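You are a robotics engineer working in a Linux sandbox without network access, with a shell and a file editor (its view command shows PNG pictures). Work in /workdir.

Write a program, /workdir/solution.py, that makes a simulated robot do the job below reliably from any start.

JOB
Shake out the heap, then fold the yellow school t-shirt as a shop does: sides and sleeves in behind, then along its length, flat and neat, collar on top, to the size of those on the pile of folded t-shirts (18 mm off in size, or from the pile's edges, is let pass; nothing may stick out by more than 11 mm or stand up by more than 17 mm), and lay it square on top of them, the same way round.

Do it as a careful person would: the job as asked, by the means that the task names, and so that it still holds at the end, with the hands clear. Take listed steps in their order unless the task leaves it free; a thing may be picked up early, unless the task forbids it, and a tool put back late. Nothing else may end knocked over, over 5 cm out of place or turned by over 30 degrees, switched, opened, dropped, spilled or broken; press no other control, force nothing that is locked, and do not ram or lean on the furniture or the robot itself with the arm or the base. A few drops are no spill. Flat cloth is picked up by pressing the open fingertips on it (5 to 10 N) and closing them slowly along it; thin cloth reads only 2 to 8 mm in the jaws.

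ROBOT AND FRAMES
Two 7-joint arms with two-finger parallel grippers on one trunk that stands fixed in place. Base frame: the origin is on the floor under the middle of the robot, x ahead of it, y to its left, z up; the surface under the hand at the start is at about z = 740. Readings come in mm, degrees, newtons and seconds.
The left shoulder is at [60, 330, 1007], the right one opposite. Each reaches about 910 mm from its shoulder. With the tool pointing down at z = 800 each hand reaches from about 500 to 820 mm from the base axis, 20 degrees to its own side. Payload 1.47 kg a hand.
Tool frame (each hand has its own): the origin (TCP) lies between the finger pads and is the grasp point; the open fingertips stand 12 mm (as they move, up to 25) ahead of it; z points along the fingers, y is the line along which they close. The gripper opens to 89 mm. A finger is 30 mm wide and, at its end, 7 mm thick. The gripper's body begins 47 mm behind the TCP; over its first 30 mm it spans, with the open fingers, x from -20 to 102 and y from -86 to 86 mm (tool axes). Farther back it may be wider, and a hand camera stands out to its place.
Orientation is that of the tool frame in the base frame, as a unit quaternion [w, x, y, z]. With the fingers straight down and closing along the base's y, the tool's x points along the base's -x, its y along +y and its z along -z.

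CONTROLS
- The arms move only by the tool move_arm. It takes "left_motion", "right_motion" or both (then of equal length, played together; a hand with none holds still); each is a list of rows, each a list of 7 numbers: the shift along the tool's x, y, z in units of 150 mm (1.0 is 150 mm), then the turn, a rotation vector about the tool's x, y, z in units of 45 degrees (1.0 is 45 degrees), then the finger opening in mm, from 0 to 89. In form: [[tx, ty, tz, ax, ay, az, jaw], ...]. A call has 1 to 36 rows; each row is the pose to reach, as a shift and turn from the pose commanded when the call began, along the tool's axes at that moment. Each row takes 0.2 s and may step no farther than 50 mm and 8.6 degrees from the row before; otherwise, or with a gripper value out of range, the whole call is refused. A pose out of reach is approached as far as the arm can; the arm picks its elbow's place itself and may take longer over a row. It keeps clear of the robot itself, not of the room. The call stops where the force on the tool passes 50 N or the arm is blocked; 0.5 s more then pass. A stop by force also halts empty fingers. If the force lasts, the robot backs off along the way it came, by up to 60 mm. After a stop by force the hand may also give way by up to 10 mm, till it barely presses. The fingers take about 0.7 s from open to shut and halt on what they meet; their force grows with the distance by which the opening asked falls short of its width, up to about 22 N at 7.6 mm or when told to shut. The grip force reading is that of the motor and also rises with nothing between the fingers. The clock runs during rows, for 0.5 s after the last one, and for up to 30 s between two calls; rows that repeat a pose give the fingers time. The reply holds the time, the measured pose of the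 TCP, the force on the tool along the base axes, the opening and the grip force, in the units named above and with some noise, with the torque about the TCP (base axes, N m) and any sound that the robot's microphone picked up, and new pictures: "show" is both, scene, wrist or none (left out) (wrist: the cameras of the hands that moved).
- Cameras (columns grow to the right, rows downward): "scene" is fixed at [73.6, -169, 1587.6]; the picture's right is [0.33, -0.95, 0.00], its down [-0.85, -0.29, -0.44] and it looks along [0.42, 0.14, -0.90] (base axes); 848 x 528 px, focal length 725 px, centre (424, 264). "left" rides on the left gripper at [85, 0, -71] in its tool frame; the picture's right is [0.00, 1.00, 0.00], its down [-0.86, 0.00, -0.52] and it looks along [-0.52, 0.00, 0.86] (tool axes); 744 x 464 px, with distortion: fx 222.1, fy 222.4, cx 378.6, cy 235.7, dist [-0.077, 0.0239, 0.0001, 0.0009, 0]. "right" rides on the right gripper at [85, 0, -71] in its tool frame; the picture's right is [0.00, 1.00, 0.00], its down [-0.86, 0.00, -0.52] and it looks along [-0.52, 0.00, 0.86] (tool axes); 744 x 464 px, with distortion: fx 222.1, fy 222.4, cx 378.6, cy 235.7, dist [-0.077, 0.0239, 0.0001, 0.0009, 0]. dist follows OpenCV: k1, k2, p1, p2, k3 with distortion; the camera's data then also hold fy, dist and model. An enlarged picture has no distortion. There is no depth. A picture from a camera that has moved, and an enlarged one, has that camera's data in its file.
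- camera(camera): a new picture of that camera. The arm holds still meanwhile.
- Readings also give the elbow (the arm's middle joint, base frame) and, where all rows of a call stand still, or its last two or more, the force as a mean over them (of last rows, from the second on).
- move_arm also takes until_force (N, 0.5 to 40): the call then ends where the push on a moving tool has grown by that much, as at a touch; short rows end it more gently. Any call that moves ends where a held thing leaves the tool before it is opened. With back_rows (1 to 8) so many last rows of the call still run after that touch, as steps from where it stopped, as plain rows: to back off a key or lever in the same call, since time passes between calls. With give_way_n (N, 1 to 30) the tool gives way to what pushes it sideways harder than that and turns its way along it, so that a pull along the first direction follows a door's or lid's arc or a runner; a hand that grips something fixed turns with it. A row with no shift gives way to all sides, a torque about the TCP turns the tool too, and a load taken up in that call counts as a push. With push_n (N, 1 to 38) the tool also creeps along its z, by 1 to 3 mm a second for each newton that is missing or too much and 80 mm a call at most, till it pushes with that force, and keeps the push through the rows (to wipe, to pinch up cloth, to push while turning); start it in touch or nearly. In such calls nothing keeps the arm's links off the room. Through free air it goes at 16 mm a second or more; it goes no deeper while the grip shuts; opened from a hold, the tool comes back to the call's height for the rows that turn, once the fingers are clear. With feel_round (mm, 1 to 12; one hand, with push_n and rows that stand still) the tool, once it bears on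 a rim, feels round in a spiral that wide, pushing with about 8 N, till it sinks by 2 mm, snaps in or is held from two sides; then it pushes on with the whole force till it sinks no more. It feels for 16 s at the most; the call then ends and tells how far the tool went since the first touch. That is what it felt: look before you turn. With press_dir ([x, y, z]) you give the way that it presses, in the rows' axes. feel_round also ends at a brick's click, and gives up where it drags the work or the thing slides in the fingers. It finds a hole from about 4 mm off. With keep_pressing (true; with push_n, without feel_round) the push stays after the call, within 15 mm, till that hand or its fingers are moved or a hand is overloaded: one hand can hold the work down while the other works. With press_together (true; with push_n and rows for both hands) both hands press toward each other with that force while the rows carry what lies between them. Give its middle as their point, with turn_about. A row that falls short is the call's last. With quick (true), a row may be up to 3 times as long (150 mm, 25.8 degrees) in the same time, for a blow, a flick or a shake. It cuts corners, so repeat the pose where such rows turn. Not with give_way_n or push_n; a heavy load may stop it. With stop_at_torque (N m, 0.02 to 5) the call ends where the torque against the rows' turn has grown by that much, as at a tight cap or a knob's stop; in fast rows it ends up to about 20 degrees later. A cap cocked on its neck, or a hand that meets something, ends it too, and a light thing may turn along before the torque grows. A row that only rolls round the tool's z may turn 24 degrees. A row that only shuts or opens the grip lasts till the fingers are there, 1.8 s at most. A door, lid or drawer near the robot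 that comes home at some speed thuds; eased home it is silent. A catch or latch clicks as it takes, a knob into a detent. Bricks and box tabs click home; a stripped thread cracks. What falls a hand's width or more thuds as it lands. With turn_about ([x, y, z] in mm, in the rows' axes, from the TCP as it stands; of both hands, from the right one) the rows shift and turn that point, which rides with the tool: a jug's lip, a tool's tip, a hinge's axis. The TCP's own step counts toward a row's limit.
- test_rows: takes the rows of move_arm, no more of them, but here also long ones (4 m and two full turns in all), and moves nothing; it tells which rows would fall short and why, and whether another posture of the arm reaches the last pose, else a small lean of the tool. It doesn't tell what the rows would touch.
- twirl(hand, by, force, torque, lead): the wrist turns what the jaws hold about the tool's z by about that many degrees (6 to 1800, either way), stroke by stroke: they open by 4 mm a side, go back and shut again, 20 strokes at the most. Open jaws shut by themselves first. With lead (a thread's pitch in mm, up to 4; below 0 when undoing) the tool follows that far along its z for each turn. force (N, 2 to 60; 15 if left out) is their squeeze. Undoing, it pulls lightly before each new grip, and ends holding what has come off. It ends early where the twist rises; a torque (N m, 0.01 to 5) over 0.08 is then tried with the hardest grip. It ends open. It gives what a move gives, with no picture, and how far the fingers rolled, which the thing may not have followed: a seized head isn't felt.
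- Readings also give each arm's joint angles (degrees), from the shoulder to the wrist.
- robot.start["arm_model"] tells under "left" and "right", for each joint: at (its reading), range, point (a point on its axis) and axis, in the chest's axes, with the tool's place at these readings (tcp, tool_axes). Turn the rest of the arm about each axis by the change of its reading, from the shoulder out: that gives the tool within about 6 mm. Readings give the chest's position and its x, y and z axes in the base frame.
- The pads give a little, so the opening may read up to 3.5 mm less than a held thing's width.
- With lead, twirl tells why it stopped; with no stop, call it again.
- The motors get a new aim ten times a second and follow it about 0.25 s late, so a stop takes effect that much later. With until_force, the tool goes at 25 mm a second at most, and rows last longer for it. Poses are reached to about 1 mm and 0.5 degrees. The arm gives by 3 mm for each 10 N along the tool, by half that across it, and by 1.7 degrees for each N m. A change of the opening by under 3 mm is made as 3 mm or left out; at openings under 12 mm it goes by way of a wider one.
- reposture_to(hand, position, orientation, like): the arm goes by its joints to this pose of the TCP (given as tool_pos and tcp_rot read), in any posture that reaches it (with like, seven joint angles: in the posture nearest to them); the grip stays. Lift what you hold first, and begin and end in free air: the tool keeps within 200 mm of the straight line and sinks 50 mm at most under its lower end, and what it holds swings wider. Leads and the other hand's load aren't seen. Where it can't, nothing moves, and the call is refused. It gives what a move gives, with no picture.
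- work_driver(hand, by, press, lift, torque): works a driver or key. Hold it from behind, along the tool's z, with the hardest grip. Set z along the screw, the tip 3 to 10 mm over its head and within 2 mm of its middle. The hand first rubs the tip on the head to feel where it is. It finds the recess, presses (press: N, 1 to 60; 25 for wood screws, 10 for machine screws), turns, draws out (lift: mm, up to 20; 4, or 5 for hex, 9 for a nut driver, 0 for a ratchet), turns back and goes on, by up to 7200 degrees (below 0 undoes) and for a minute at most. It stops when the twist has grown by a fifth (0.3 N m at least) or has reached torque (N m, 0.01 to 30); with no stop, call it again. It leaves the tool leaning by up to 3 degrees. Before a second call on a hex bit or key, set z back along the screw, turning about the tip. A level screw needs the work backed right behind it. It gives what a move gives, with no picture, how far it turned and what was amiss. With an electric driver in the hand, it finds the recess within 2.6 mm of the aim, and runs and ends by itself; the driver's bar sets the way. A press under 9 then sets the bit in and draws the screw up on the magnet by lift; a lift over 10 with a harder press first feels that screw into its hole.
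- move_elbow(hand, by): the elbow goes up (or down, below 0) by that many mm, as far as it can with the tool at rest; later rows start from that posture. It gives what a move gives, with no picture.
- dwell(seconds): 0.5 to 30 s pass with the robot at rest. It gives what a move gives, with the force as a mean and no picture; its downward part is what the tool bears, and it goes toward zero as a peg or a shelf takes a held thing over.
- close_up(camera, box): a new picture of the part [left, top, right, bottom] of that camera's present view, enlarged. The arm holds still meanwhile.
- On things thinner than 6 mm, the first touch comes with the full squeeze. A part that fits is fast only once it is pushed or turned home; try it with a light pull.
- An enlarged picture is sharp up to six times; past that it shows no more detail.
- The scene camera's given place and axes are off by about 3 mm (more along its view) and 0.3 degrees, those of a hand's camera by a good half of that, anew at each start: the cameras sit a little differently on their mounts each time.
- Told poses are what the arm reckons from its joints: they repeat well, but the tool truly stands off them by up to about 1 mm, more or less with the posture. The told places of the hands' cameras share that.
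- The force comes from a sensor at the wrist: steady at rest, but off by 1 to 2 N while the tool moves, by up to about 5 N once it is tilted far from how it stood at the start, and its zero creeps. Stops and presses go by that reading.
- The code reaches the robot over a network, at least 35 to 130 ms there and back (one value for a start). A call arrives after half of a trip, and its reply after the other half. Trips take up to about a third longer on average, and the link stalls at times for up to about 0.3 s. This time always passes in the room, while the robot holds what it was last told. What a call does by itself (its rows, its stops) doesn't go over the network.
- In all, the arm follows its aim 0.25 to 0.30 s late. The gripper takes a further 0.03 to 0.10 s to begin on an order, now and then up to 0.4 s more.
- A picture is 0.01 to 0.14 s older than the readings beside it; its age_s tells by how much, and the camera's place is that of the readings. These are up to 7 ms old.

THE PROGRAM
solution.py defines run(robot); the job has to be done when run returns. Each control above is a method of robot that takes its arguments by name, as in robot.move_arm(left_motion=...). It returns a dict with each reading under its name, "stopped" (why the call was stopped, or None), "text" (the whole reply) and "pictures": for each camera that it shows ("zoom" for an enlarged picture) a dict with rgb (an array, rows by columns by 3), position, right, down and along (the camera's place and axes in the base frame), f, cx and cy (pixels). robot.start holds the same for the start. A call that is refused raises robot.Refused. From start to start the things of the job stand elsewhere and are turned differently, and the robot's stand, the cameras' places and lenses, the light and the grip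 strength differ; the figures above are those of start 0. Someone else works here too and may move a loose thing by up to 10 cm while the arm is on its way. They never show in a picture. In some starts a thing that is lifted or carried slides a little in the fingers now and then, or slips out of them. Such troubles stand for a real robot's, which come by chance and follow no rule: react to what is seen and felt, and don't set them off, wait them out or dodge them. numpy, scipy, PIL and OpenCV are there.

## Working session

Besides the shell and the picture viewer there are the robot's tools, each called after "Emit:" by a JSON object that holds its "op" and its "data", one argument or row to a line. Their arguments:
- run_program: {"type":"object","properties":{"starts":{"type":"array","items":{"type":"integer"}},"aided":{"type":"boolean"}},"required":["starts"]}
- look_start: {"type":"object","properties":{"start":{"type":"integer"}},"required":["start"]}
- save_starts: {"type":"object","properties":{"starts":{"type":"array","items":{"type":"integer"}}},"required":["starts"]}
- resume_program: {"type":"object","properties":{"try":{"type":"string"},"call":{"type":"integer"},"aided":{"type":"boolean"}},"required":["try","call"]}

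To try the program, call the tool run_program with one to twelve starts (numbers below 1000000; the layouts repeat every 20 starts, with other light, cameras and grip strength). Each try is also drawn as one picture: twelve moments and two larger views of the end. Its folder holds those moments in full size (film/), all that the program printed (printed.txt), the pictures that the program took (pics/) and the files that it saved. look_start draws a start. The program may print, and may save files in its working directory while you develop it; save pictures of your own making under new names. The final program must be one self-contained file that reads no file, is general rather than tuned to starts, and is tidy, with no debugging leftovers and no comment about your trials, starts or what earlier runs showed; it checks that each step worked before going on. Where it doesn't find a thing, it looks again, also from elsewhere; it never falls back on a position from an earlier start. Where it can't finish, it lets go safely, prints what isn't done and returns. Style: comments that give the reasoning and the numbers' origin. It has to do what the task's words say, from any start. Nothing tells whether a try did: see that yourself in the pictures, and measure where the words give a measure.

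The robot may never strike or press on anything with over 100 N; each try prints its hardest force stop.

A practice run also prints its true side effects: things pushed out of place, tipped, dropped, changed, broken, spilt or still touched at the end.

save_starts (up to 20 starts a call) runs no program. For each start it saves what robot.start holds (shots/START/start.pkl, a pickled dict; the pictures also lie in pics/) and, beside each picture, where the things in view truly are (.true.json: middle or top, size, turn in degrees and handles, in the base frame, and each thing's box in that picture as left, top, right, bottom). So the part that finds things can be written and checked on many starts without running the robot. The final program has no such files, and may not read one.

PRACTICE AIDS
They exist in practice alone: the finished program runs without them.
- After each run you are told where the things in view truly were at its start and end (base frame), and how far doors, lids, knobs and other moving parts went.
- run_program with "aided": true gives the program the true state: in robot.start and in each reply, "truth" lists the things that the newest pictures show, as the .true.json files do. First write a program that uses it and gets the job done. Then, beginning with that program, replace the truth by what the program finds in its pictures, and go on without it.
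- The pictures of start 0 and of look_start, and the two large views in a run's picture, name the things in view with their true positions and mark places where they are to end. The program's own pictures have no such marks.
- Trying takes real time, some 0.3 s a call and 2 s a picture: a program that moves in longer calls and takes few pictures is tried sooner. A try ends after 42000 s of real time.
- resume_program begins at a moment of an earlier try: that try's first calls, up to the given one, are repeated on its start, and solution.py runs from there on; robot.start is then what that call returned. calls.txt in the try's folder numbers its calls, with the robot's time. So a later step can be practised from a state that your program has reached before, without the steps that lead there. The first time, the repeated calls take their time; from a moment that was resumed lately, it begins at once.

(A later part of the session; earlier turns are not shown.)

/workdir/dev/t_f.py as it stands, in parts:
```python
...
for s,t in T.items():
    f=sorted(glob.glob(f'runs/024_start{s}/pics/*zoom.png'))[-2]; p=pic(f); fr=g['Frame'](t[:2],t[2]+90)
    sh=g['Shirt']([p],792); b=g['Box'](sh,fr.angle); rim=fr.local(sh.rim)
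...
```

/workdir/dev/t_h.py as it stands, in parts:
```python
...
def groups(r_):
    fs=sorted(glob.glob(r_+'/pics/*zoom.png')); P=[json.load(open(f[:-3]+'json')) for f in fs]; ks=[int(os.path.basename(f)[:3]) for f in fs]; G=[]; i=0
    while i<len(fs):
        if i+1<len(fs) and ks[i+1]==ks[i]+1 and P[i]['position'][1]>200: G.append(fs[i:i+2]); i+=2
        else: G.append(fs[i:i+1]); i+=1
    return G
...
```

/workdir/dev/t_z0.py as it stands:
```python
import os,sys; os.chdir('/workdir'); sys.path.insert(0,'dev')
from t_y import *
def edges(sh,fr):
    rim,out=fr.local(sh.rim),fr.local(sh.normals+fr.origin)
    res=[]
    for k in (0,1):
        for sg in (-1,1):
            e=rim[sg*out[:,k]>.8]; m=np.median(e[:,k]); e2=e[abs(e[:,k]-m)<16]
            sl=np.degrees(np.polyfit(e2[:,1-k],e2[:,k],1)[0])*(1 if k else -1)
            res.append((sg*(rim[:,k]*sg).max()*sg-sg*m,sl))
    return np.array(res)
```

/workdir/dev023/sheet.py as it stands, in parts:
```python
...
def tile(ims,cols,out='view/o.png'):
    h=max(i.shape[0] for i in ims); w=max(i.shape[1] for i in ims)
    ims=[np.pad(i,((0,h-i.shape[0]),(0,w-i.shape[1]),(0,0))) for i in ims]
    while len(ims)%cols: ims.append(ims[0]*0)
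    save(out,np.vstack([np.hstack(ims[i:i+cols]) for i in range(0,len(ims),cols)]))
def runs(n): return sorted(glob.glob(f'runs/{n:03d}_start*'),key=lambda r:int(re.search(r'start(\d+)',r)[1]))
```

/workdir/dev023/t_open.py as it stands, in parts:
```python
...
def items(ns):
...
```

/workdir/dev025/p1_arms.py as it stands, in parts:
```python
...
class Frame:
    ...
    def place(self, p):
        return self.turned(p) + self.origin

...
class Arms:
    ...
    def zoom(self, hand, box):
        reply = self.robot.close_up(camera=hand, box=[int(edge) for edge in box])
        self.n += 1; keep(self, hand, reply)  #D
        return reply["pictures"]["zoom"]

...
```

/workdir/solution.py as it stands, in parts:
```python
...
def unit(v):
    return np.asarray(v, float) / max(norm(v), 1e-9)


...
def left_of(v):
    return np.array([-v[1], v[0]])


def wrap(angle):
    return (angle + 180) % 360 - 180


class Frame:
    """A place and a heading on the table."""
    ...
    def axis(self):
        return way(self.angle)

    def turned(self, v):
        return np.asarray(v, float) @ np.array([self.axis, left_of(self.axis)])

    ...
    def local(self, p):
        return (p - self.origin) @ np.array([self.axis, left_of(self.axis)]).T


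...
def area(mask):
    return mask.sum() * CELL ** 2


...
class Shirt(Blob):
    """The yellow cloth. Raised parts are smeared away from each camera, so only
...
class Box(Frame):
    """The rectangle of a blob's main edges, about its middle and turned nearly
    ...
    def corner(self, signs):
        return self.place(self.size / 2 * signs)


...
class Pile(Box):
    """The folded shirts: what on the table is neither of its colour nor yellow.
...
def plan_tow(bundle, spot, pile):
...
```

Emit:
{"op": "run_program", "data": {
  "starts": [140,141,142,143,147,148,152,154,156,157,158,159]
}}

```text
start 140: the program ran to its end; ended at 169 s after 71 calls; force stops 0; side effects: none; picture: runs/025_start140/film.png
truly, at the start (base frame, mm): yellow school t-shirt middle [419.0, -60.0, 775.0], its own corners (two of the hem, then the upper outer ends) [[338.0, -55.0, 742.0], [414.0, -37.0, 741.0], [436.0, -158.0, 741.0], [358.0, 13.0, 743.0]], the middle of its top edge [510.0, -113.0, 741.0], 17% lying open; folded blue t-shirt middle [505.0, -482.0, 771.0], turned -57.0 degrees; folded green t-shirt middle [513.0, -484.0, 750.0], turned -60.0 degrees
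truly, at the end (base frame, mm): yellow school t-shirt middle [492.0, -493.0, 792.0], its own corners (two of the hem, then the upper outer ends) [[586.0, -408.0, 791.0], [612.0, -464.0, 790.0], [484.0, -538.0, 786.0], [477.0, -524.0, 787.0]], the middle of its top edge [593.0, -425.0, 790.0], 29% lying open; folded blue t-shirt middle [505.0, -483.0, 771.0], turned -57.0 degrees; folded green t-shirt middle [513.0, -484.0, 750.0], turned -60.0 degrees
On the pile of 245 by 217 mm: 245 by 230, off its edges by 9, sticks out by 9, stands up by 12.
Done: the shirt lies folded on the pile.

start 141: the program ran to its end; ended at 202 s after 83 calls; force stops 0; side effects: none; picture: runs/025_start141/film.png
truly, at the start (base frame, mm): yellow school t-shirt middle [420.0, -82.0, 777.0], its own corners (two of the hem, then the upper outer ends) [[432.0, -150.0, 742.0], [402.0, -105.0, 742.0], [410.0, 28.0, 741.0], [483.0, -96.0, 745.0]], the middle of its top edge [427.0, -48.0, 798.0], 16% lying open; folded blue t-shirt middle [400.0, -466.0, 771.0], turned -71.0 degrees; folded green t-shirt middle [407.0, -469.0, 750.0], turned -73.0 degrees
truly, at the end (base frame, mm): yellow school t-shirt middle [395.0, -479.0, 791.0], its own corners (two of the hem, then the upper outer ends) [[484.0, -423.0, 790.0], [494.0, -473.0, 797.0], [386.0, -431.0, 791.0], [423.0, -523.0, 790.0]], the middle of its top edge [509.0, -467.0, 799.0], 30% lying open; folded blue t-shirt middle [400.0, -466.0, 771.0], turned -71.0 degrees; folded green t-shirt middle [407.0, -469.0, 750.0], turned -73.0 degrees
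On the pile of 245 by 216 mm: 245 by 232, off its edges by 16, sticks out by 5, stands up by 9.
Done: the shirt lies folded on the pile.

start 142: the program ran to its end; ended at 296 s after 127 calls; force stops 0; side effects: none; picture: runs/025_start142/film.png
truly, at the start (base frame, mm): yellow school t-shirt middle [400.0, -58.0, 777.0], its own corners (two of the hem, then the upper outer ends) [[388.0, 10.0, 742.0], [418.0, -35.0, 742.0], [410.0, -168.0, 741.0], [337.0, -44.0, 745.0]], the middle of its top edge [393.0, -92.0, 798.0], 16% lying open; folded blue t-shirt middle [401.0, -440.0, 771.0], turned -95.0 degrees; folded green t-shirt middle [406.0, -446.0, 750.0], turned -98.0 degrees
truly, at the end (base frame, mm): yellow school t-shirt middle [395.0, -435.0, 792.0], its own corners (two of the hem, then the upper outer ends) [[507.0, -428.0, 796.0], [500.0, -467.0, 795.0], [406.0, -405.0, 795.0], [386.0, -478.0, 792.0]], the middle of its top edge [515.0, -449.0, 793.0], 28% lying open; folded blue t-shirt middle [401.0, -440.0, 771.0], turned -95.0 degrees; folded green t-shirt middle [406.0, -446.0, 750.0], turned -98.0 degrees
On the pile of 244 by 215 mm: 245 by 220, off its edges by 9, sticks out by 10, stands up by 8.
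Done: the shirt lies folded on the pile.

start 143: the program ran to its end; ended at 169 s after 71 calls; force stops 0; side effects: none; picture: runs/025_start143/film.png
truly, at the start (base frame, mm): yellow school t-shirt middle [401.0, -80.0, 775.0], its own corners (two of the hem, then the upper outer ends) [[482.0, -85.0, 742.0], [406.0, -103.0, 741.0], [384.0, 18.0, 741.0], [462.0, -153.0, 743.0]], the middle of its top edge [310.0, -27.0, 741.0], 17% lying open; folded blue t-shirt middle [472.0, -432.0, 771.0], turned -87.0 degrees; folded green t-shirt middle [478.0, -437.0, 750.0], turned -89.0 degrees
truly, at the end (base frame, mm): yellow school t-shirt middle [463.0, -438.0, 791.0], its own corners (two of the hem, then the upper outer ends) [[594.0, -409.0, 795.0], [592.0, -478.0, 790.0], [472.0, -393.0, 787.0], [456.0, -485.0, 798.0]], the middle of its top edge [575.0, -431.0, 790.0], 29% lying open; folded blue t-shirt middle [471.0, -432.0, 771.0], turned -87.0 degrees; folded green t-shirt middle [478.0, -437.0, 750.0], turned -89.0 degrees
On the pile of 245 by 216 mm: 246 by 220, off its edges by 9, sticks out by 6, stands up by 13.
Done: the shirt lies folded on the pile.

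start 147: the program ran to its end; ended at 529 s after 227 calls; force stops 0; side effects: none; picture: runs/025_start147/film.png
truly, at the start (base frame, mm): yellow school t-shirt middle [420.0, -82.0, 777.0], its own corners (two of the hem, then the upper outer ends) [[432.0, -150.0, 742.0], [402.0, -105.0, 742.0], [410.0, 28.0, 741.0], [483.0, -96.0, 745.0]], the middle of its top edge [427.0, -48.0, 798.0], 16% lying open; folded blue t-shirt middle [515.0, -463.0, 771.0], turned -82.0 degrees; folded green t-shirt middle [522.0, -468.0, 750.0], turned -85.0 degrees
truly, at the end (base frame, mm): yellow school t-shirt middle [497.0, -450.0, 790.0], its own corners (two of the hem, then the upper outer ends) [[591.0, -401.0, 794.0], [632.0, -463.0, 792.0], [487.0, -403.0, 793.0], [498.0, -476.0, 787.0]], the middle of its top edge [606.0, -433.0, 787.0], 29% lying open; folded blue t-shirt middle [515.0, -463.0, 771.0], turned -82.0 degrees; folded green t-shirt middle [522.0, -468.0, 750.0], turned -85.0 degrees
On the pile of 242 by 213 mm: 249 by 221, off its edges by 18, sticks out by 11, stands up by 10.
Beginning again: the folded shirt does not lie square on the pile
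On the pile of 242 by 214 mm: 245 by 207, off its edges by 20, sticks out by 5, stands up by 10.
Not done: the folded shirt does not lie square on the pile

start 148: the program ran to its end; ended at 217 s after 94 calls; force stops 0; side effects: none; picture: runs/025_start148/film.png
truly, at the start (base frame, mm): yellow school t-shirt middle [400.0, -58.0, 777.0], its own corners (two of the hem, then the upper outer ends) [[388.0, 10.0, 742.0], [418.0, -35.0, 742.0], [410.0, -168.0, 741.0], [337.0, -44.0, 745.0]], the middle of its top edge [393.0, -92.0, 798.0], 16% lying open; folded blue t-shirt middle [455.0, -431.0, 771.0], turned -69.0 degrees; folded green t-shirt middle [463.0, -434.0, 750.0], turned -72.0 degrees
truly, at the end (base frame, mm): yellow school t-shirt middle [435.0, -441.0, 792.0], its own corners (two of the hem, then the upper outer ends) [[533.0, -371.0, 791.0], [538.0, -417.0, 789.0], [409.0, -451.0, 791.0], [452.0, -478.0, 801.0]], the middle of its top edge [548.0, -387.0, 789.0], 29% lying open; folded blue t-shirt middle [455.0, -431.0, 771.0], turned -69.0 degrees; folded green t-shirt middle [463.0, -434.0, 750.0], turned -72.0 degrees
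On the pile of 244 by 217 mm: 244 by 233, off its edges by 13, sticks out by 8, stands up by 12.
Done: the shirt lies folded on the pile.

start 152: the program ran to its end; ended at 179 s after 79 calls; force stops 0; side effects: none; picture: runs/025_start152/film.png
truly, at the start (base frame, mm): yellow school t-shirt middle [420.0, -82.0, 777.0], its own corners (two of the hem, then the upper outer ends) [[432.0, -150.0, 742.0], [402.0, -105.0, 742.0], [410.0, 28.0, 741.0], [483.0, -96.0, 745.0]], the middle of its top edge [427.0, -48.0, 798.0], 16% lying open; folded blue t-shirt middle [412.0, -448.0, 771.0], turned -77.0 degrees; folded green t-shirt middle [419.0, -452.0, 750.0], turned -79.0 degrees
truly, at the end (base frame, mm): yellow school t-shirt middle [389.0, -447.0, 792.0], its own corners (two of the hem, then the upper outer ends) [[497.0, -395.0, 790.0], [508.0, -448.0, 789.0], [377.0, -407.0, 792.0], [369.0, -475.0, 789.0]], the middle of its top edge [509.0, -409.0, 790.0], 29% lying open; folded blue t-shirt middle [412.0, -448.0, 771.0], turned -77.0 degrees; folded green t-shirt middle [419.0, -452.0, 750.0], turned -79.0 degrees
On the pile of 244 by 216 mm: 251 by 219, off its edges by 14, sticks out by 8, stands up by 10.
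Done: the shirt lies folded on the pile.

start 154: the program ran to its end; ended at 334 s after 147 calls; force stops 0; side effects: none; picture: runs/025_start154/film.png
truly, at the start (base frame, mm): yellow school t-shirt middle [401.0, -80.0, 775.0], its own corners (two of the hem, then the upper outer ends) [[482.0, -85.0, 742.0], [406.0, -103.0, 741.0], [384.0, 18.0, 741.0], [462.0, -153.0, 743.0]], the middle of its top edge [310.0, -27.0, 741.0], 17% lying open; folded blue t-shirt middle [501.0, -429.0, 771.0], turned -68.0 degrees; folded green t-shirt middle [509.0, -432.0, 750.0], turned -71.0 degrees
truly, at the end (base frame, mm): yellow school t-shirt middle [495.0, -439.0, 792.0], its own corners (two of the hem, then the upper outer ends) [[604.0, -359.0, 791.0], [608.0, -423.0, 791.0], [497.0, -378.0, 800.0], [461.0, -468.0, 791.0]], the middle of its top edge [607.0, -407.0, 792.0], 30% lying open; folded blue t-shirt middle [501.0, -429.0, 771.0], turned -68.0 degrees; folded green t-shirt middle [509.0, -432.0, 750.0], turned -71.0 degrees
Opening the shirt: the cloth is not in the fingers
On the pile of 244 by 216 mm: 247 by 225, off its edges by 10, sticks out by 8, stands up by 9.
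Done: the shirt lies folded on the pile.

start 156: the program ran to its end; ended at 238 s after 112 calls; force stops 0; side effects: none; picture: runs/025_start156/film.png
truly, at the start (base frame, mm): yellow school t-shirt middle [420.0, -82.0, 777.0], its own corners (two of the hem, then the upper outer ends) [[432.0, -150.0, 742.0], [402.0, -105.0, 742.0], [410.0, 28.0, 741.0], [483.0, -96.0, 745.0]], the middle of its top edge [427.0, -48.0, 798.0], 16% lying open; folded blue t-shirt middle [451.0, -461.0, 771.0], turned -116.0 degrees; folded green t-shirt middle [454.0, -469.0, 750.0], turned -118.0 degrees
truly, at the end (base frame, mm): yellow school t-shirt middle [436.0, -447.0, 792.0], its own corners (two of the hem, then the upper outer ends) [[558.0, -477.0, 791.0], [527.0, -523.0, 785.0], [453.0, -424.0, 795.0], [398.0, -412.0, 793.0]], the middle of its top edge [553.0, -493.0, 791.0], 30% lying open; folded blue t-shirt middle [451.0, -461.0, 771.0], turned -116.0 degrees; folded green t-shirt middle [454.0, -469.0, 750.0], turned -118.0 degrees
On the pile of 243 by 214 mm: 250 by 224, off its edges by 10, sticks out by 9, stands up by 12.
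Done: the shirt lies folded on the pile.

start 157: the program ran to its end; ended at 301 s after 125 calls; force stops 0; side effects: none; picture: runs/025_start157/film.png
truly, at the start (base frame, mm): yellow school t-shirt middle [419.0, -60.0, 775.0], its own corners (two of the hem, then the upper outer ends) [[338.0, -55.0, 742.0], [414.0, -37.0, 741.0], [436.0, -158.0, 741.0], [358.0, 13.0, 743.0]], the middle of its top edge [510.0, -113.0, 741.0], 17% lying open; folded blue t-shirt middle [485.0, -431.0, 771.0], turned -83.0 degrees
truly, at the end (base frame, mm): yellow school t-shirt middle [485.0, -440.0, 792.0], its own corners (two of the hem, then the upper outer ends) [[605.0, -404.0, 791.0], [605.0, -464.0, 793.0], [501.0, -386.0, 796.0], [495.0, -493.0, 793.0]], the middle of its top edge [594.0, -441.0, 788.0], 28% lying open; folded blue t-shirt middle [485.0, -431.0, 771.0], turned -83.0 degrees; folded green t-shirt middle [492.0, -436.0, 750.0], turned -85.0 degrees
On the pile of 243 by 214 mm: 243 by 219, off its edges by 14, sticks out by 6, stands up by 10.
Done: the shirt lies folded on the pile.

start 158: the program ran to its end; ended at 187 s after 80 calls; force stops 0; side effects: none; picture: runs/025_start158/film.png
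truly, at the start (base frame, mm): yellow school t-shirt middle [401.0, -80.0, 775.0], its own corners (two of the hem, then the upper outer ends) [[482.0, -85.0, 742.0], [406.0, -103.0, 741.0], [384.0, 18.0, 741.0], [462.0, -153.0, 743.0]], the middle of its top edge [310.0, -27.0, 741.0], 17% lying open; folded blue t-shirt middle [370.0, -532.0, 771.0], turned -90.0 degrees
truly, at the end (base frame, mm): yellow school t-shirt middle [353.0, -533.0, 792.0], its own corners (two of the hem, then the upper outer ends) [[467.0, -516.0, 795.0], [471.0, -556.0, 794.0], [344.0, -509.0, 787.0], [344.0, -552.0, 790.0]], the middle of its top edge [475.0, -538.0, 795.0], 28% lying open; folded blue t-shirt middle [370.0, -532.0, 771.0], turned -90.0 degrees; folded green t-shirt middle [376.0, -537.0, 750.0], turned -93.0 degrees
On the pile of 244 by 215 mm: 244 by 221, off its edges by 12, sticks out by 6, stands up by 7.
Done: the shirt lies folded on the pile.

start 159: the program ran to its end; ended at 532 s after 234 calls; force stops 0; side effects: none; picture: runs/025_start159/film.png
truly, at the start (base frame, mm): yellow school t-shirt middle [420.0, -82.0, 777.0], its own corners (two of the hem, then the upper outer ends) [[432.0, -150.0, 742.0], [402.0, -105.0, 742.0], [410.0, 28.0, 741.0], [483.0, -96.0, 745.0]], the middle of its top edge [427.0, -48.0, 798.0], 16% lying open; folded blue t-shirt middle [423.0, -438.0, 771.0], turned -107.0 degrees; folded green t-shirt middle [427.0, -445.0, 750.0], turned -109.0 degrees
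truly, at the end (base frame, mm): yellow school t-shirt middle [409.0, -445.0, 792.0], its own corners (two of the hem, then the upper outer ends) [[529.0, -465.0, 791.0], [508.0, -504.0, 794.0], [377.0, -477.0, 786.0], [387.0, -461.0, 800.0]], the middle of its top edge [513.0, -481.0, 788.0], 29% lying open; folded blue t-shirt middle [422.0, -438.0, 771.0], turned -107.0 degrees; folded green t-shirt middle [427.0, -445.0, 750.0], turned -109.0 degrees
On the pile of 243 by 214 mm: 247 by 220, off its edges by 23, sticks out by 9, stands up by 10.
Beginning again: the folded shirt does not lie square on the pile
Opening the shirt: a move was cut short
Beginning again: the shirt would not lie flat
On the pile of 243 by 214 mm: 240 by 226, off its edges by 9, sticks out by 8, stands up by 12.
Done: the shirt lies folded on the pile.
```

```bash
cd /workdir; python - <<'E'
s=open('dev/t_f.py').read()
import re
T="T={140:(505,-483,-57,492,-493,593,-425),141:(400,-466,-71,395,-479,509,-467),142:(401,-440,-95,395,-435,515,-449),143:(471,-432,-87,463,-438,575,-431),147:(515,-463,-82,497,-450,606,-433),148:(455,-431,-69,435,-441,548,-387),152:(412,-448,-77,389,-447,509,-409),154:(501,-429,-68,495,-439,607,-407),156:(451,-461,-116,436,-447,553,-493),157:(485,-431,-83,485,-440,594,-441),158:(370,-532,-90,353,-533,475,-538),159:(422,-438,-107,409,-445,513,-481)}"
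s=re.sub(r'T=\{.*\}',T,s).replace('024_start','025_start'); open('dev/t_f25.py','w').write(s)
E
python dev/t_f25.py && cp view/o.png view/final025.png
```

```text
140 091_zoom.png out of true edges: fold,right [5.5 9.6] collar,left [-0.4  4.5] mid [-4.  -1.2] turn -1.5 main [240.  217.3] beyond [1.8 8.7 3.1 4.2] true centroid [-16.3  -1.3] neck [105.4   0.7]
141 105_zoom.png out of true edges: fold,right [ 6.9 17.2] collar,left [-1.   3.7] mid [-0.4 -8. ] turn -4.5 main [236.6 225.5] beyond [4.9 2.4 3.3 4.6] true centroid [ -9.  -10.7] neck [102.7 -36.4]
142 156_zoom.png out of true edges: fold,right [-1.6 -2.2] collar,left [2.7 7.2] mid [0.4 3.5] turn -1.8 main [231.4 213.5] beyond [ 3.2  4.1 10.3  2.2] true centroid [-6.4  4.5] neck [114.4   1. ]
143 091_zoom.png out of true edges: fold,right [-3.6  8.8] collar,left [ 9.6 -4. ] mid [ 4.4 -6.8] turn -1.5 main [237.8 213.3] beyond [1.9 3.4 6.3 3.2] true centroid [-8.3 -5.6] neck [103.9  -4.4]
147 266_zoom.png out of true edges: fold,right [  2.5 -13.8] collar,left [-0.7 13.1] mid [-4.6 15.6] turn 3.5 main [236.9 203.7] beyond [5.2 1.8 2.8 1.6] true centroid [-16.   15.4] neck [94.3 17. ]
148 118_zoom.png out of true edges: fold,right [ 6.5 12.3] collar,left [-6.7  5.6] mid [-7.4 -5. ] turn 0.6 main [236.6 220.6] beyond [3.5 3.8 4.  8.1] true centroid [-22.3  -2.2] neck [102.6   7.7]
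152 102_zoom.png out of true edges: fold,right [12.2  4.3] collar,left [-3.6  6.3] mid [-6.3  7.1] turn 3.8 main [243.7 208.1] beyond [3.  7.9 4.8 2.7] true centroid [-22.2   6.1] neck [103.3  16.2]
154 178_zoom.png out of true edges: fold,right [-0.6 10.9] collar,left [ 9.8 -1.8] mid [ 3.6 -8.6] turn -2.0 main [235.8 211. ] beyond [4.1 6.2 7.  7.8] true centroid [-9.3 -7. ] neck [106.5 -19.3]
156 138_zoom.png out of true edges: fold,right [4.4 1.1] collar,left [-2.6 10.1] mid [-3.1  7.5] turn 1.4 main [242.  209.9] beyond [4.3 9.1 3.6 5.1] true centroid [-19.6   6. ] neck [105.7  16. ]
157 154_zoom.png out of true edges: fold,right [-7.9  8.3] collar,left [15.6 -6.1] mid [ 9.4 -8.9] turn -3.7 main [235.  207.9] beyond [2.4 4.4 5.3 6.2] true centroid [-1.1 -8.9] neck [107.  -23.2]
158 102_zoom.png out of true edges: fold,right [3. 5.] collar,left [-3.   1.5] mid [-4.8 -1.3] turn -0.3 main [235.6 216.2] beyond [2.1 3.3 6.2 1.9] true centroid [-17.  -1.] neck [105.  -6.]
159 273_zoom.png out of true edges: fold,right [-0.8  8.7] collar,left [3. 4.] mid [ 2.9 -7. ] turn -3.6 main [235.7 211.2] beyond [1.6 8.2 2.5 6.9] true centroid [-10.4 -10.5] neck [ 99.6 -14.5]
```

View /workdir/view/final025.png

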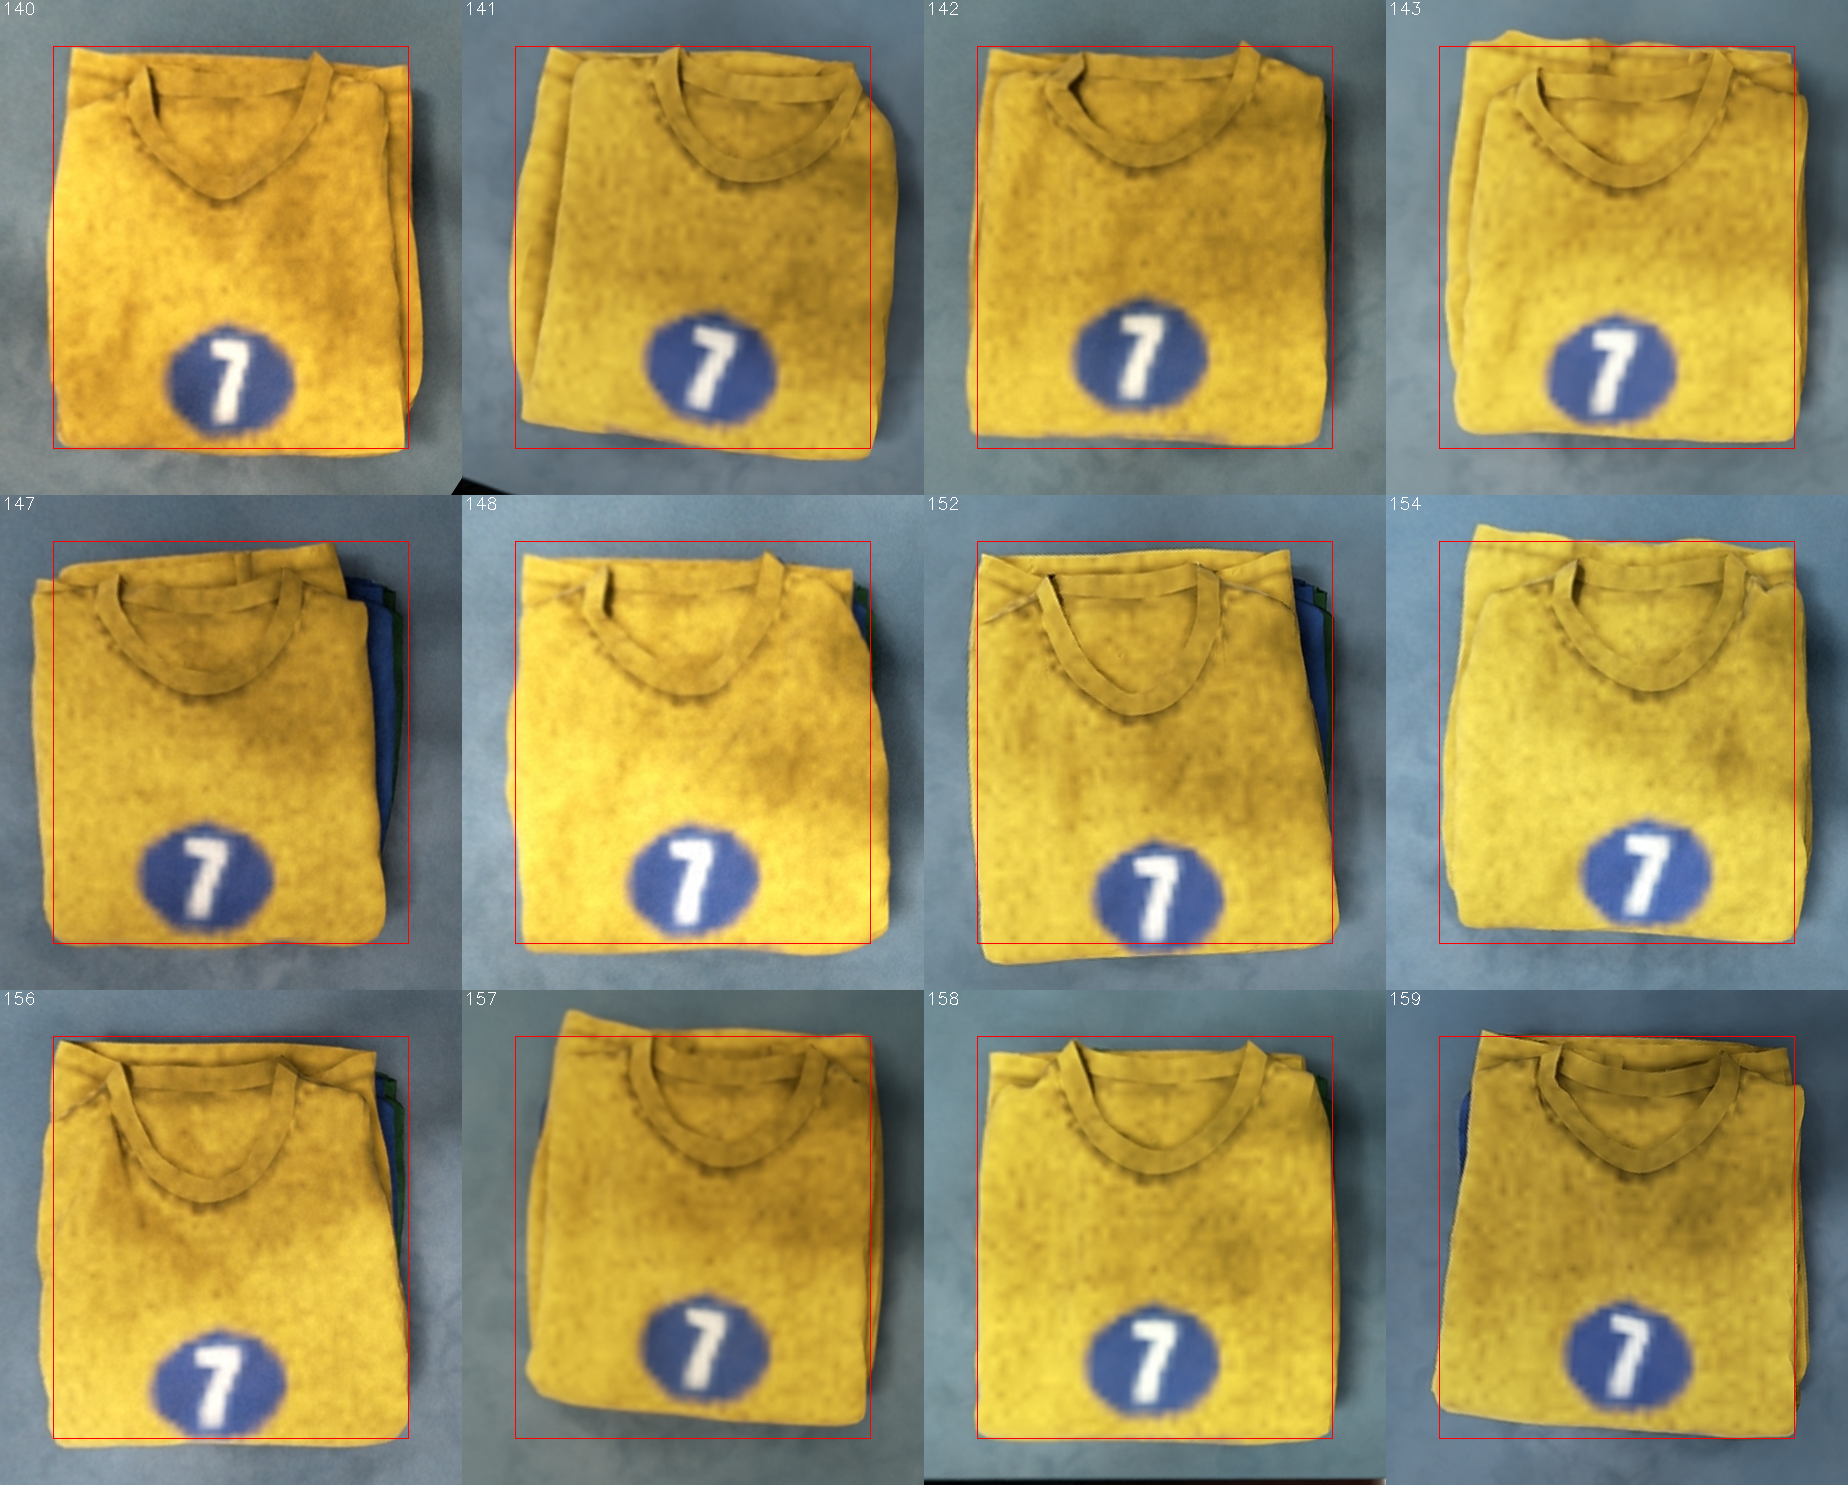

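```bash
cd /workdir; cat > dev/t_q.py <<'E'
import os,sys; os.chdir('/workdir'); sys.path.insert(0,'dev')
from t_h import *
import importlib.util
sp=importlib.util.spec_from_file_location('sol','/workdir/solution.py'); M=importlib.util.module_from_spec(sp); sp.loader.exec_module(M)
TR={124:(375,-449,-75),125:(394,-408,-78),126:(515,-426,-62),127:(515,-463,-82),128:(455,-431,-69),129:(431,-466,-113),130:(409,-531,-101),131:(418,-448,-83),132:(412,-448,-77),133:(423,-424,-58),135:(422,-434,-94),136:(449,-463,-116),140:(505,-483,-57),141:(400,-466,-71),142:(401,-440,-95),143:(471,-432,-87),147:(515,-463,-82),148:(455,-431,-69),152:(412,-448,-77),154:(501,-429,-68),156:(451,-461,-116),157:(485,-431,-83),158:(370,-532,-90),159:(422,-438,-107)}
def areas(x):
    try: return M.area(M.Shirt([pic(f) for f in x]).mask)
    except Exception: return -1
def scan(r_):
    G=groups(r_); A=[areas(x) for x in G]; s=int(r_[-3:]); out=[]
    for i in range(2,len(G)-3):
        if all(len(x)==1 for x in G[i:i+4]) and 44000<A[i]<58000 and A[i+1]<9000 and 55000<A[i+2]<72000 and A[i-1]>80000:
            sh,b=box(G[i][0],751); b=M.Box(M.Shirt([pic(G[i][0])],751),b.angle); sh=M.Shirt([pic(G[i][0])],751)
            pile=M.Pile(pic(G[i+1][0])); true=M.Frame(TR[s][:2],TR[s][2]+90)
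            o=M.unit(b.turned(M.NEAR_RIGHT)); aside=abs((sh.rim-b.corner(M.NEAR_RIGHT))@M.left_of(o)); corner=sh.rim[np.argmax(sh.rim@o-.3*aside)]; spot=corner-(M.BITE-5)*o
            places,turns=M.plan_tow(b,spot,pile)
            s2=M.Shirt([pic(G[i+2][0])],792); b2=M.Box(s2,pile.angle)
            k1,k2=[int(os.path.basename(G[j][0])[:3]) for j in (i+1,i+2)]
            out.append(dict(s=s,files=[G[j][0] for j in (i,i+1,i+2)],dir=np.sign(b.axis[0]),bang=M.wrap(b.angle),bpos=b.origin,bsize=b.size,own=b.local(spot),pile=(pile.origin,pile.angle),perr=np.r_[true.local(pile.origin),M.wrap(pile.angle-true.angle)],err=np.r_[pile.local(b2.origin),M.wrap(b2.angle-pile.angle)],size=b2.size,calls=k2-k1,places=places,turns=turns,corner=pile.local(b2.corner(M.NEAR_RIGHT))))
    return out
if __name__=='__main__':
    R=sum(Pool(2).map(scan,runs(24)+runs(25)),[]); pickle.dump(R,open('dev/tows.pkl','wb'))
    for r in sorted(R,key=lambda r:(r['dir'],r['err'][2])):
        t=r['turns']; print(r['s'],'dir %2d'%r['dir'],'pile',r['pile'][0].round(),'%4.0f'%r['pile'][1],'perr',r['perr'],'own',r['own'].round(),'bsize',r['bsize'].round(),'n',len(t),'turn %4.0f'%t[-1],'swing %3.0f'%(t[-9]-t[-1]),'calls',r['calls'],'ERR',r['err'],'corner',r['corner'].round())
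E
python dev/t_q.py
```

```text
159 dir -1 pile [ 426. -439.]  -16 perr [4.2 0.7 0.5] own [-89. -78.] bsize [238. 213.] n 34 turn -197 swing  43 calls 15 ERR [12.8  2.8 -5.7] corner [-113.  -88.]
136 dir -1 pile [ 450. -462.]  -25 perr [0.8 1.4 0.6] own [-84. -69.] bsize [231. 210.] n 37 turn -204 swing  47 calls 11 ERR [ 3.9 -4.  -5.7] corner [-122.  -96.]
141 dir -1 pile [ 398. -467.]   19 perr [-2.1 -0.7  0.1] own [-89. -78.] bsize [229. 212.] n 31 turn -159 swing  30 calls 10 ERR [ 1.7 -7.3 -4.5] corner [-125. -110.]
157 dir -1 pile [ 488. -433.]    7 perr [ 3.2 -2.1  0.4] own [-87. -77.] bsize [232. 209.] n 31 turn -171 swing  39 calls 11 ERR [ 6.2 -6.8 -4.2] corner [-119. -102.]
125 dir -1 pile [ 393. -407.]   12 perr [-1.1  1.   0.2] own [-86. -81.] bsize [238. 223.] n 30 turn -171 swing  31 calls 13 ERR [-2.2 -5.4 -2.8] corner [-129. -107.]
124 dir -1 pile [ 375. -450.]   15 perr [-0.7 -1.4 -0.3] own [-84. -76.] bsize [224. 213.] n 31 turn -166 swing  30 calls 9 ERR [ 3.2 -1.3 -2.3] corner [-118. -103.]
154 dir -1 pile [ 502. -431.]   22 perr [ 0.5 -2.6  0.2] own [-89. -77.] bsize [233. 214.] n 29 turn -160 swing  32 calls 9 ERR [ 3.1 -5.9 -2.2] corner [-119. -107.]
142 dir -1 pile [ 401. -442.]   -5 perr [ 0.5 -1.6 -0.1] own [-90. -82.] bsize [228. 210.] n 35 turn -191 swing  37 calls 14 ERR [-0.1  5.1 -1.6] corner [-119.  -98.]
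140 dir -1 pile [ 503. -484.]   33 perr [-2.   0.5 -0.1] own [-83. -80.] bsize [232. 217.] n 33 turn -149 swing  23 calls 9 ERR [-2.  -1.7 -1.5] corner [-125. -107.]
130 dir -1 pile [ 408. -534.]  -11 perr [-0.3 -3.1  0.1] own [-87. -77.] bsize [234. 215.] n 38 turn -190 swing  39 calls 11 ERR [-5.6 -4.6 -1. ] corner [-125. -110.]
127 dir -1 pile [ 514. -467.]    8 perr [-2.  -4.1 -0.1] own [-84. -83.] bsize [226. 218.] n 34 turn -172 swing  41 calls 10 ERR [-1.2 -2.8 -0.6] corner [-119. -108.]
147 dir -1 pile [ 515. -460.]    8 perr [-0.   3.   0.1] own [-85. -77.] bsize [236. 208.] n 33 turn -172 swing  41 calls 8 ERR [ 0.5 10.4  0.1] corner [-119.  -91.]
156 dir -1 pile [ 452. -461.]  -26 perr [1.1 0.3 0.3] own [-91. -85.] bsize [237. 214.] n 38 turn -208 swing  45 calls 10 ERR [-4.1  7.2  1.1] corner [-123. -100.]
125 dir -1 pile [ 393. -408.]   12 perr [-0.9  0.2  0.1] own [-88. -75.] bsize [233. 211.] n 29 turn -164 swing  31 calls 8 ERR [-4.2  3.7  1.3] corner [-123. -104.]
132 dir -1 pile [ 414. -450.]   13 perr [ 1.7 -2.8  0.5] own [-85. -79.] bsize [225. 216.] n 30 turn -164 swing  32 calls 10 ERR [ 0.4 -1.3  1.3] corner [-113. -112.]
131 dir -1 pile [ 419. -450.]    7 perr [ 0.9 -2.3 -0.1] own [-84. -78.] bsize [234. 220.] n 32 turn -176 swing  34 calls 10 ERR [-2.8  6.8  2.9] corner [-119. -107.]
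152 dir -1 pile [ 411. -450.]   14 perr [-1.1 -1.4  0.6] own [-89. -82.] bsize [239. 214.] n 31 turn -164 swing  31 calls 10 ERR [-5.1  8.5  3.2] corner [-121. -102.]
147 dir -1 pile [ 515. -460.]    8 perr [0.2 2.9 0.1] own [-89. -80.] bsize [224. 208.] n 33 turn -174 swing  39 calls 9 ERR [-4.7 12.7  3.5] corner [-117.  -96.]
159 dir  1 pile [ 425. -439.]  -16 perr [3.4 0.3 0.6] own [-85. -79.] bsize [224. 214.] n 25 turn  -17 swing  39 calls 8 ERR [-0.6 -7.3 -4.2] corner [-126. -104.]
126 dir  1 pile [ 515. -425.]   28 perr [1.  0.9 0.2] own [-85. -74.] bsize [227. 206.] n 24 turn   29 swing  43 calls 9 ERR [ 4.5 -2.1 -2.5] corner [-115. -102.]
143 dir  1 pile [ 473. -436.]    4 perr [ 1.3 -3.9  0.7] own [-87. -80.] bsize [233. 212.] n 22 turn   -2 swing  44 calls 12 ERR [ 3.  -2.9 -2.2] corner [-120. -105.]
158 dir  1 pile [ 373. -533.]    0 perr [ 2.9 -0.7  0.1] own [-89. -78.] bsize [235. 214.] n 27 turn   -4 swing  43 calls 10 ERR [-7.7 -0.6 -0.3] corner [-126. -108.]
148 dir  1 pile [ 457. -433.]   21 perr [ 1.2 -2.6 -0. ] own [-90. -84.] bsize [237. 217.] n 24 turn   15 swing  49 calls 9 ERR [-8.8 -1.7  0.9] corner [-125. -114.]
129 dir  1 pile [ 430. -470.]  -23 perr [ 0.5 -4.   0. ] own [-87. -76.] bsize [239. 208.] n 27 turn  -28 swing  40 calls 10 ERR [-0.9  5.9  1. ] corner [-119. -101.]
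135 dir  1 pile [ 424. -434.]   -3 perr [ 1.8 -0.3  0.6] own [-87. -81.] bsize [231. 210.] n 23 turn   -4 swing  45 calls 9 ERR [-4.7  0.2  1.1] corner [-119. -111.]
128 dir  1 pile [ 454. -432.]   21 perr [-1.4 -0.7 -0.2] own [-87. -79.] bsize [234. 213.] n 25 turn   21 swing  47 calls 9 ERR [-5.8  5.4  1.9] corner [-121. -105.]
133 dir  1 pile [ 421. -426.]   32 perr [-2.6 -0.2 -0.5] own [-89. -78.] bsize [235. 210.] n 27 turn   29 swing  49 calls 9 ERR [-12.    5.7   3.7] corner [-125. -106.]
```

View /workdir/runs/025_start159/film.png

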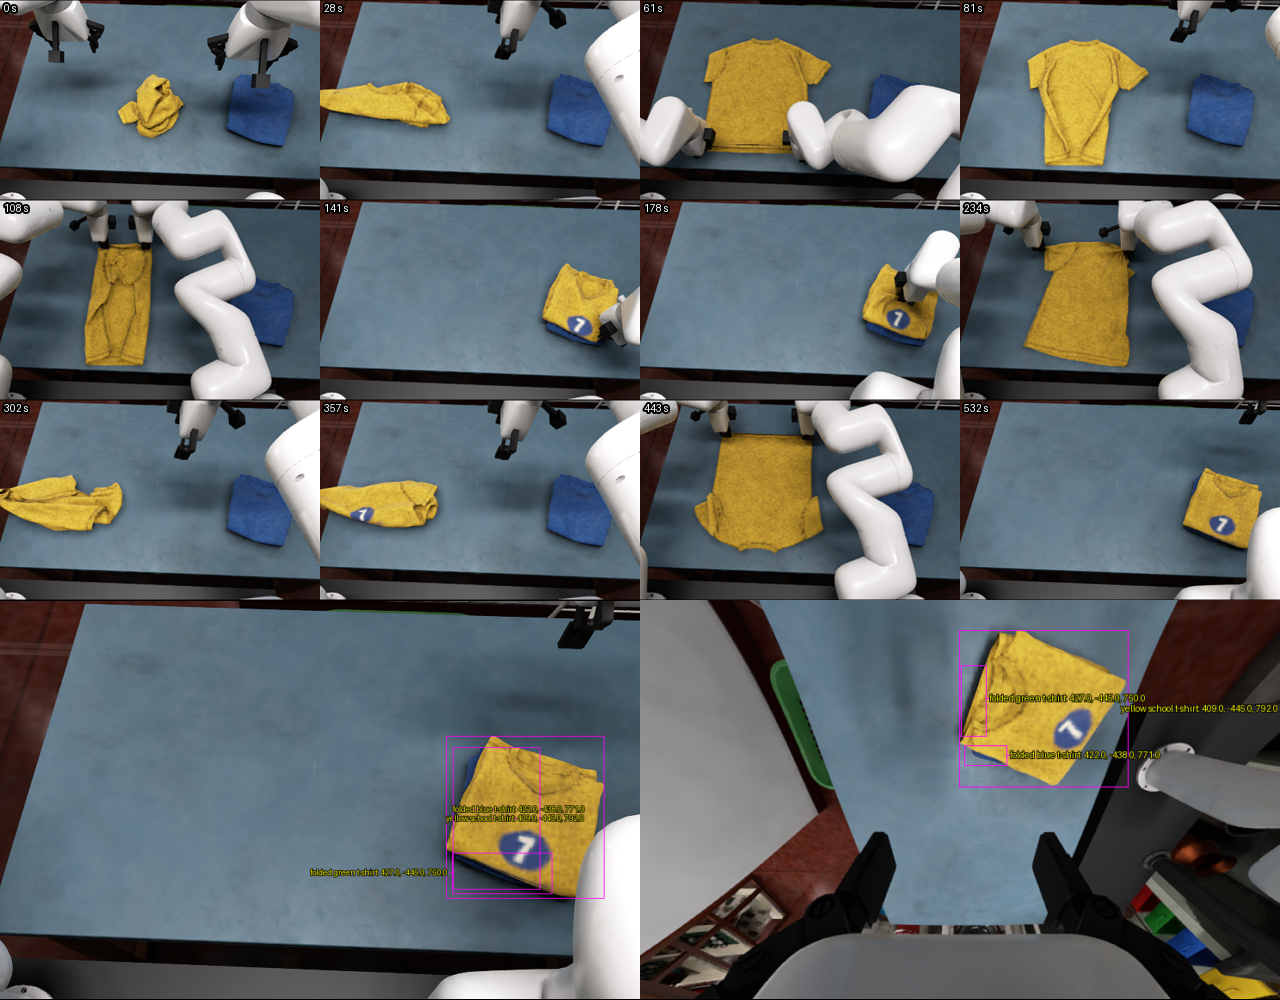

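```bash
cd /workdir; ls runs/025_start148/film runs/025_start148/pics | tail -32; cat > dev/t_r.py <<'E'
import os,sys; os.chdir('/workdir'); sys.path.insert(0,'dev')
from t_z0 import *
T={140:(505,-483,-57),141:(400,-466,-71),148:(455,-431,-69)}
ims=[]
for s,t in T.items():
    fs=sorted(glob.glob(f'runs/025_start{s}/pics/*zoom.png'))[-2:]; P=[pic(f) for f in fs]; fr=g['Frame'](t[:2],t[2]+90)
    print(s,'cameras in pile frame',[np.r_[fr.local(p['position'][:2]),p['position'][2]].round() for p in P])
    for z in (786,792,798):
        sh=g['Shirt'](P[:1],z); b=g['Box'](sh,fr.angle); rim=fr.local(sh.rim); print('  z',z,'outline',b.outline,'main',b.size,'out of true edges',-rim.min(0)-[122,107.5],rim.max(0)-[122,107.5])
    places=fr.place(-(np.moveaxis(np.indices((290,270)),0,-1)-[145,135]))
    def grain(p,h):
        l=g['brightness'](p,781+h,places); f=g['blurred'](l,1.3)-g['blurred'](l,4); return f/np.sqrt(g['blurred'](f**2,3)+1e-6)
    m=np.array([g['blurred'](grain(P[0],h)*grain(P[1],h),4) for h in range(-5,45)]); H=m.argmax(0)-5
    a=cv2.resize(g['sample'](P[0],P[0]['rgb'],792,places).astype('u1'),None,fx=2,fy=2); hm=cv2.applyColorMap(np.clip(H*255/40,0,255).astype('u1'),cv2.COLORMAP_JET)[...,::-1]
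    ims.append(np.vstack([a,cv2.resize(np.ascontiguousarray(hm),None,fx=2,fy=2,interpolation=0)]))
    for row in (100,145,190,235): print('   x',145-row,'left',H[row,14:50:4],'right',H[row,222:258:4])
tile(ims,3)
E
python dev/t_r.py
```

```text
053_zoom.json
053_zoom.png
054_zoom.json
054_zoom.png
061_zoom.json
061_zoom.png
062_zoom.json
062_zoom.png
072_zoom.json
072_zoom.png
073_zoom.json
073_zoom.png
084_zoom.json
084_zoom.png
085_zoom.json
085_zoom.png
094_zoom.json
094_zoom.png
095_zoom.json
095_zoom.png
102_zoom.json
102_zoom.png
104_zoom.json
104_zoom.png
113_zoom.json
113_zoom.png
115_zoom.json
115_zoom.png
118_zoom.json
118_zoom.png
120_zoom.json
120_zoom.png
140 cameras in pile frame [array([ -42.,  -62., 1172.]), array([  81., -111., 1170.])]
  z 786 outline [248.8 233.8] main [243.6 220.6] out of true edges [ 6.5 10.3] [1.6 7.3]
  z 792 outline [244.9 230.3] main [240.  217.3] out of true edges [5.5 9.6] [-0.4  4.5]
  z 798 outline [240.7 226.4] main [236.3 214. ] out of true edges [3.8 8.7] [-3.7  1.5]
   x 45 left [42 -5 -1  5 12 18 24 29 35] right [19 20 19 19 13  5  2  0 39]
   x 0 left [-1  5 11 16 21 25 29 21 22] right [25 23 19 18 16 12 10  8 44]
   x -45 left [ 6 10 14 19 23 27 31 35 25] right [22 23 20 17 15 15 12 10  7]
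   x -90 left [15 16 20 21 23 26 28 30 30] right [30 29 26 23 21 17 12  0 -5]
141 cameras in pile frame [array([ -27.,  -71., 1171.]), array([ 104.,  -89., 1171.])]
  z 786 outline [248.6 236.2] main [240.6 229.9] out of true edges [ 8.7 17.6] [1.7 6.7]
  z 792 outline [244.8 232.5] main [236.6 225.5] out of true edges [ 6.9 17.2] [-1.   3.7]
  z 798 outline [240.9 228.6] main [232.8 222.1] out of true edges [ 5.2 16.5] [-2.5  1. ]
   x 45 left [-5 -5 -5  2  9 15 22 32 -5] right [19 19 18 18 16 16 15 16 18]
   x 0 left [-5 -2  6 14 21 29 37 44  4] right [27 26 25 24 23 23 44 44 31]
   x -45 left [-3  3  8 14 19 25  1 11 20] right [22 23 24 24 24 24 44 30 12]
   x -90 left [13 -5 -2  4 10 17 24 27 31] right [24 23 22 22 23 44 16  5 -5]
148 cameras in pile frame [array([ -26.,  -73., 1171.]), array([ 104.,  -96., 1170.])]
  z 786 outline [248.1 235.7] main [240.6 224.8] out of true edges [ 8.2 12.4] [-4.3  8.5]
  z 792 outline [244.1 232.5] main [236.6 220.6] out of true edges [ 6.5 12.3] [-6.7  5.6]
  z 798 outline [240.3 228.8] main [233.2 217.8] out of true edges [ 4.8 11.7] [-8.7  2.6]
   x 45 left [-5 -5 -3  5 13 20 27 35 42] right [32 30 28 29 24 20 12 -1 44]
   x 0 left [-4  2  8 13 17 21 24 24 25] right [31 31 32 32 32 30 27 25 22]
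   x -45 left [-2  3  6  9 13 18 24 31 35] right [26 29 29 29 29 31 31 23 16]
   x -90 left [13 -5 -5  8 13 19 24 30 35] right [23 24 24 24 24 24 22 17 -3]
```

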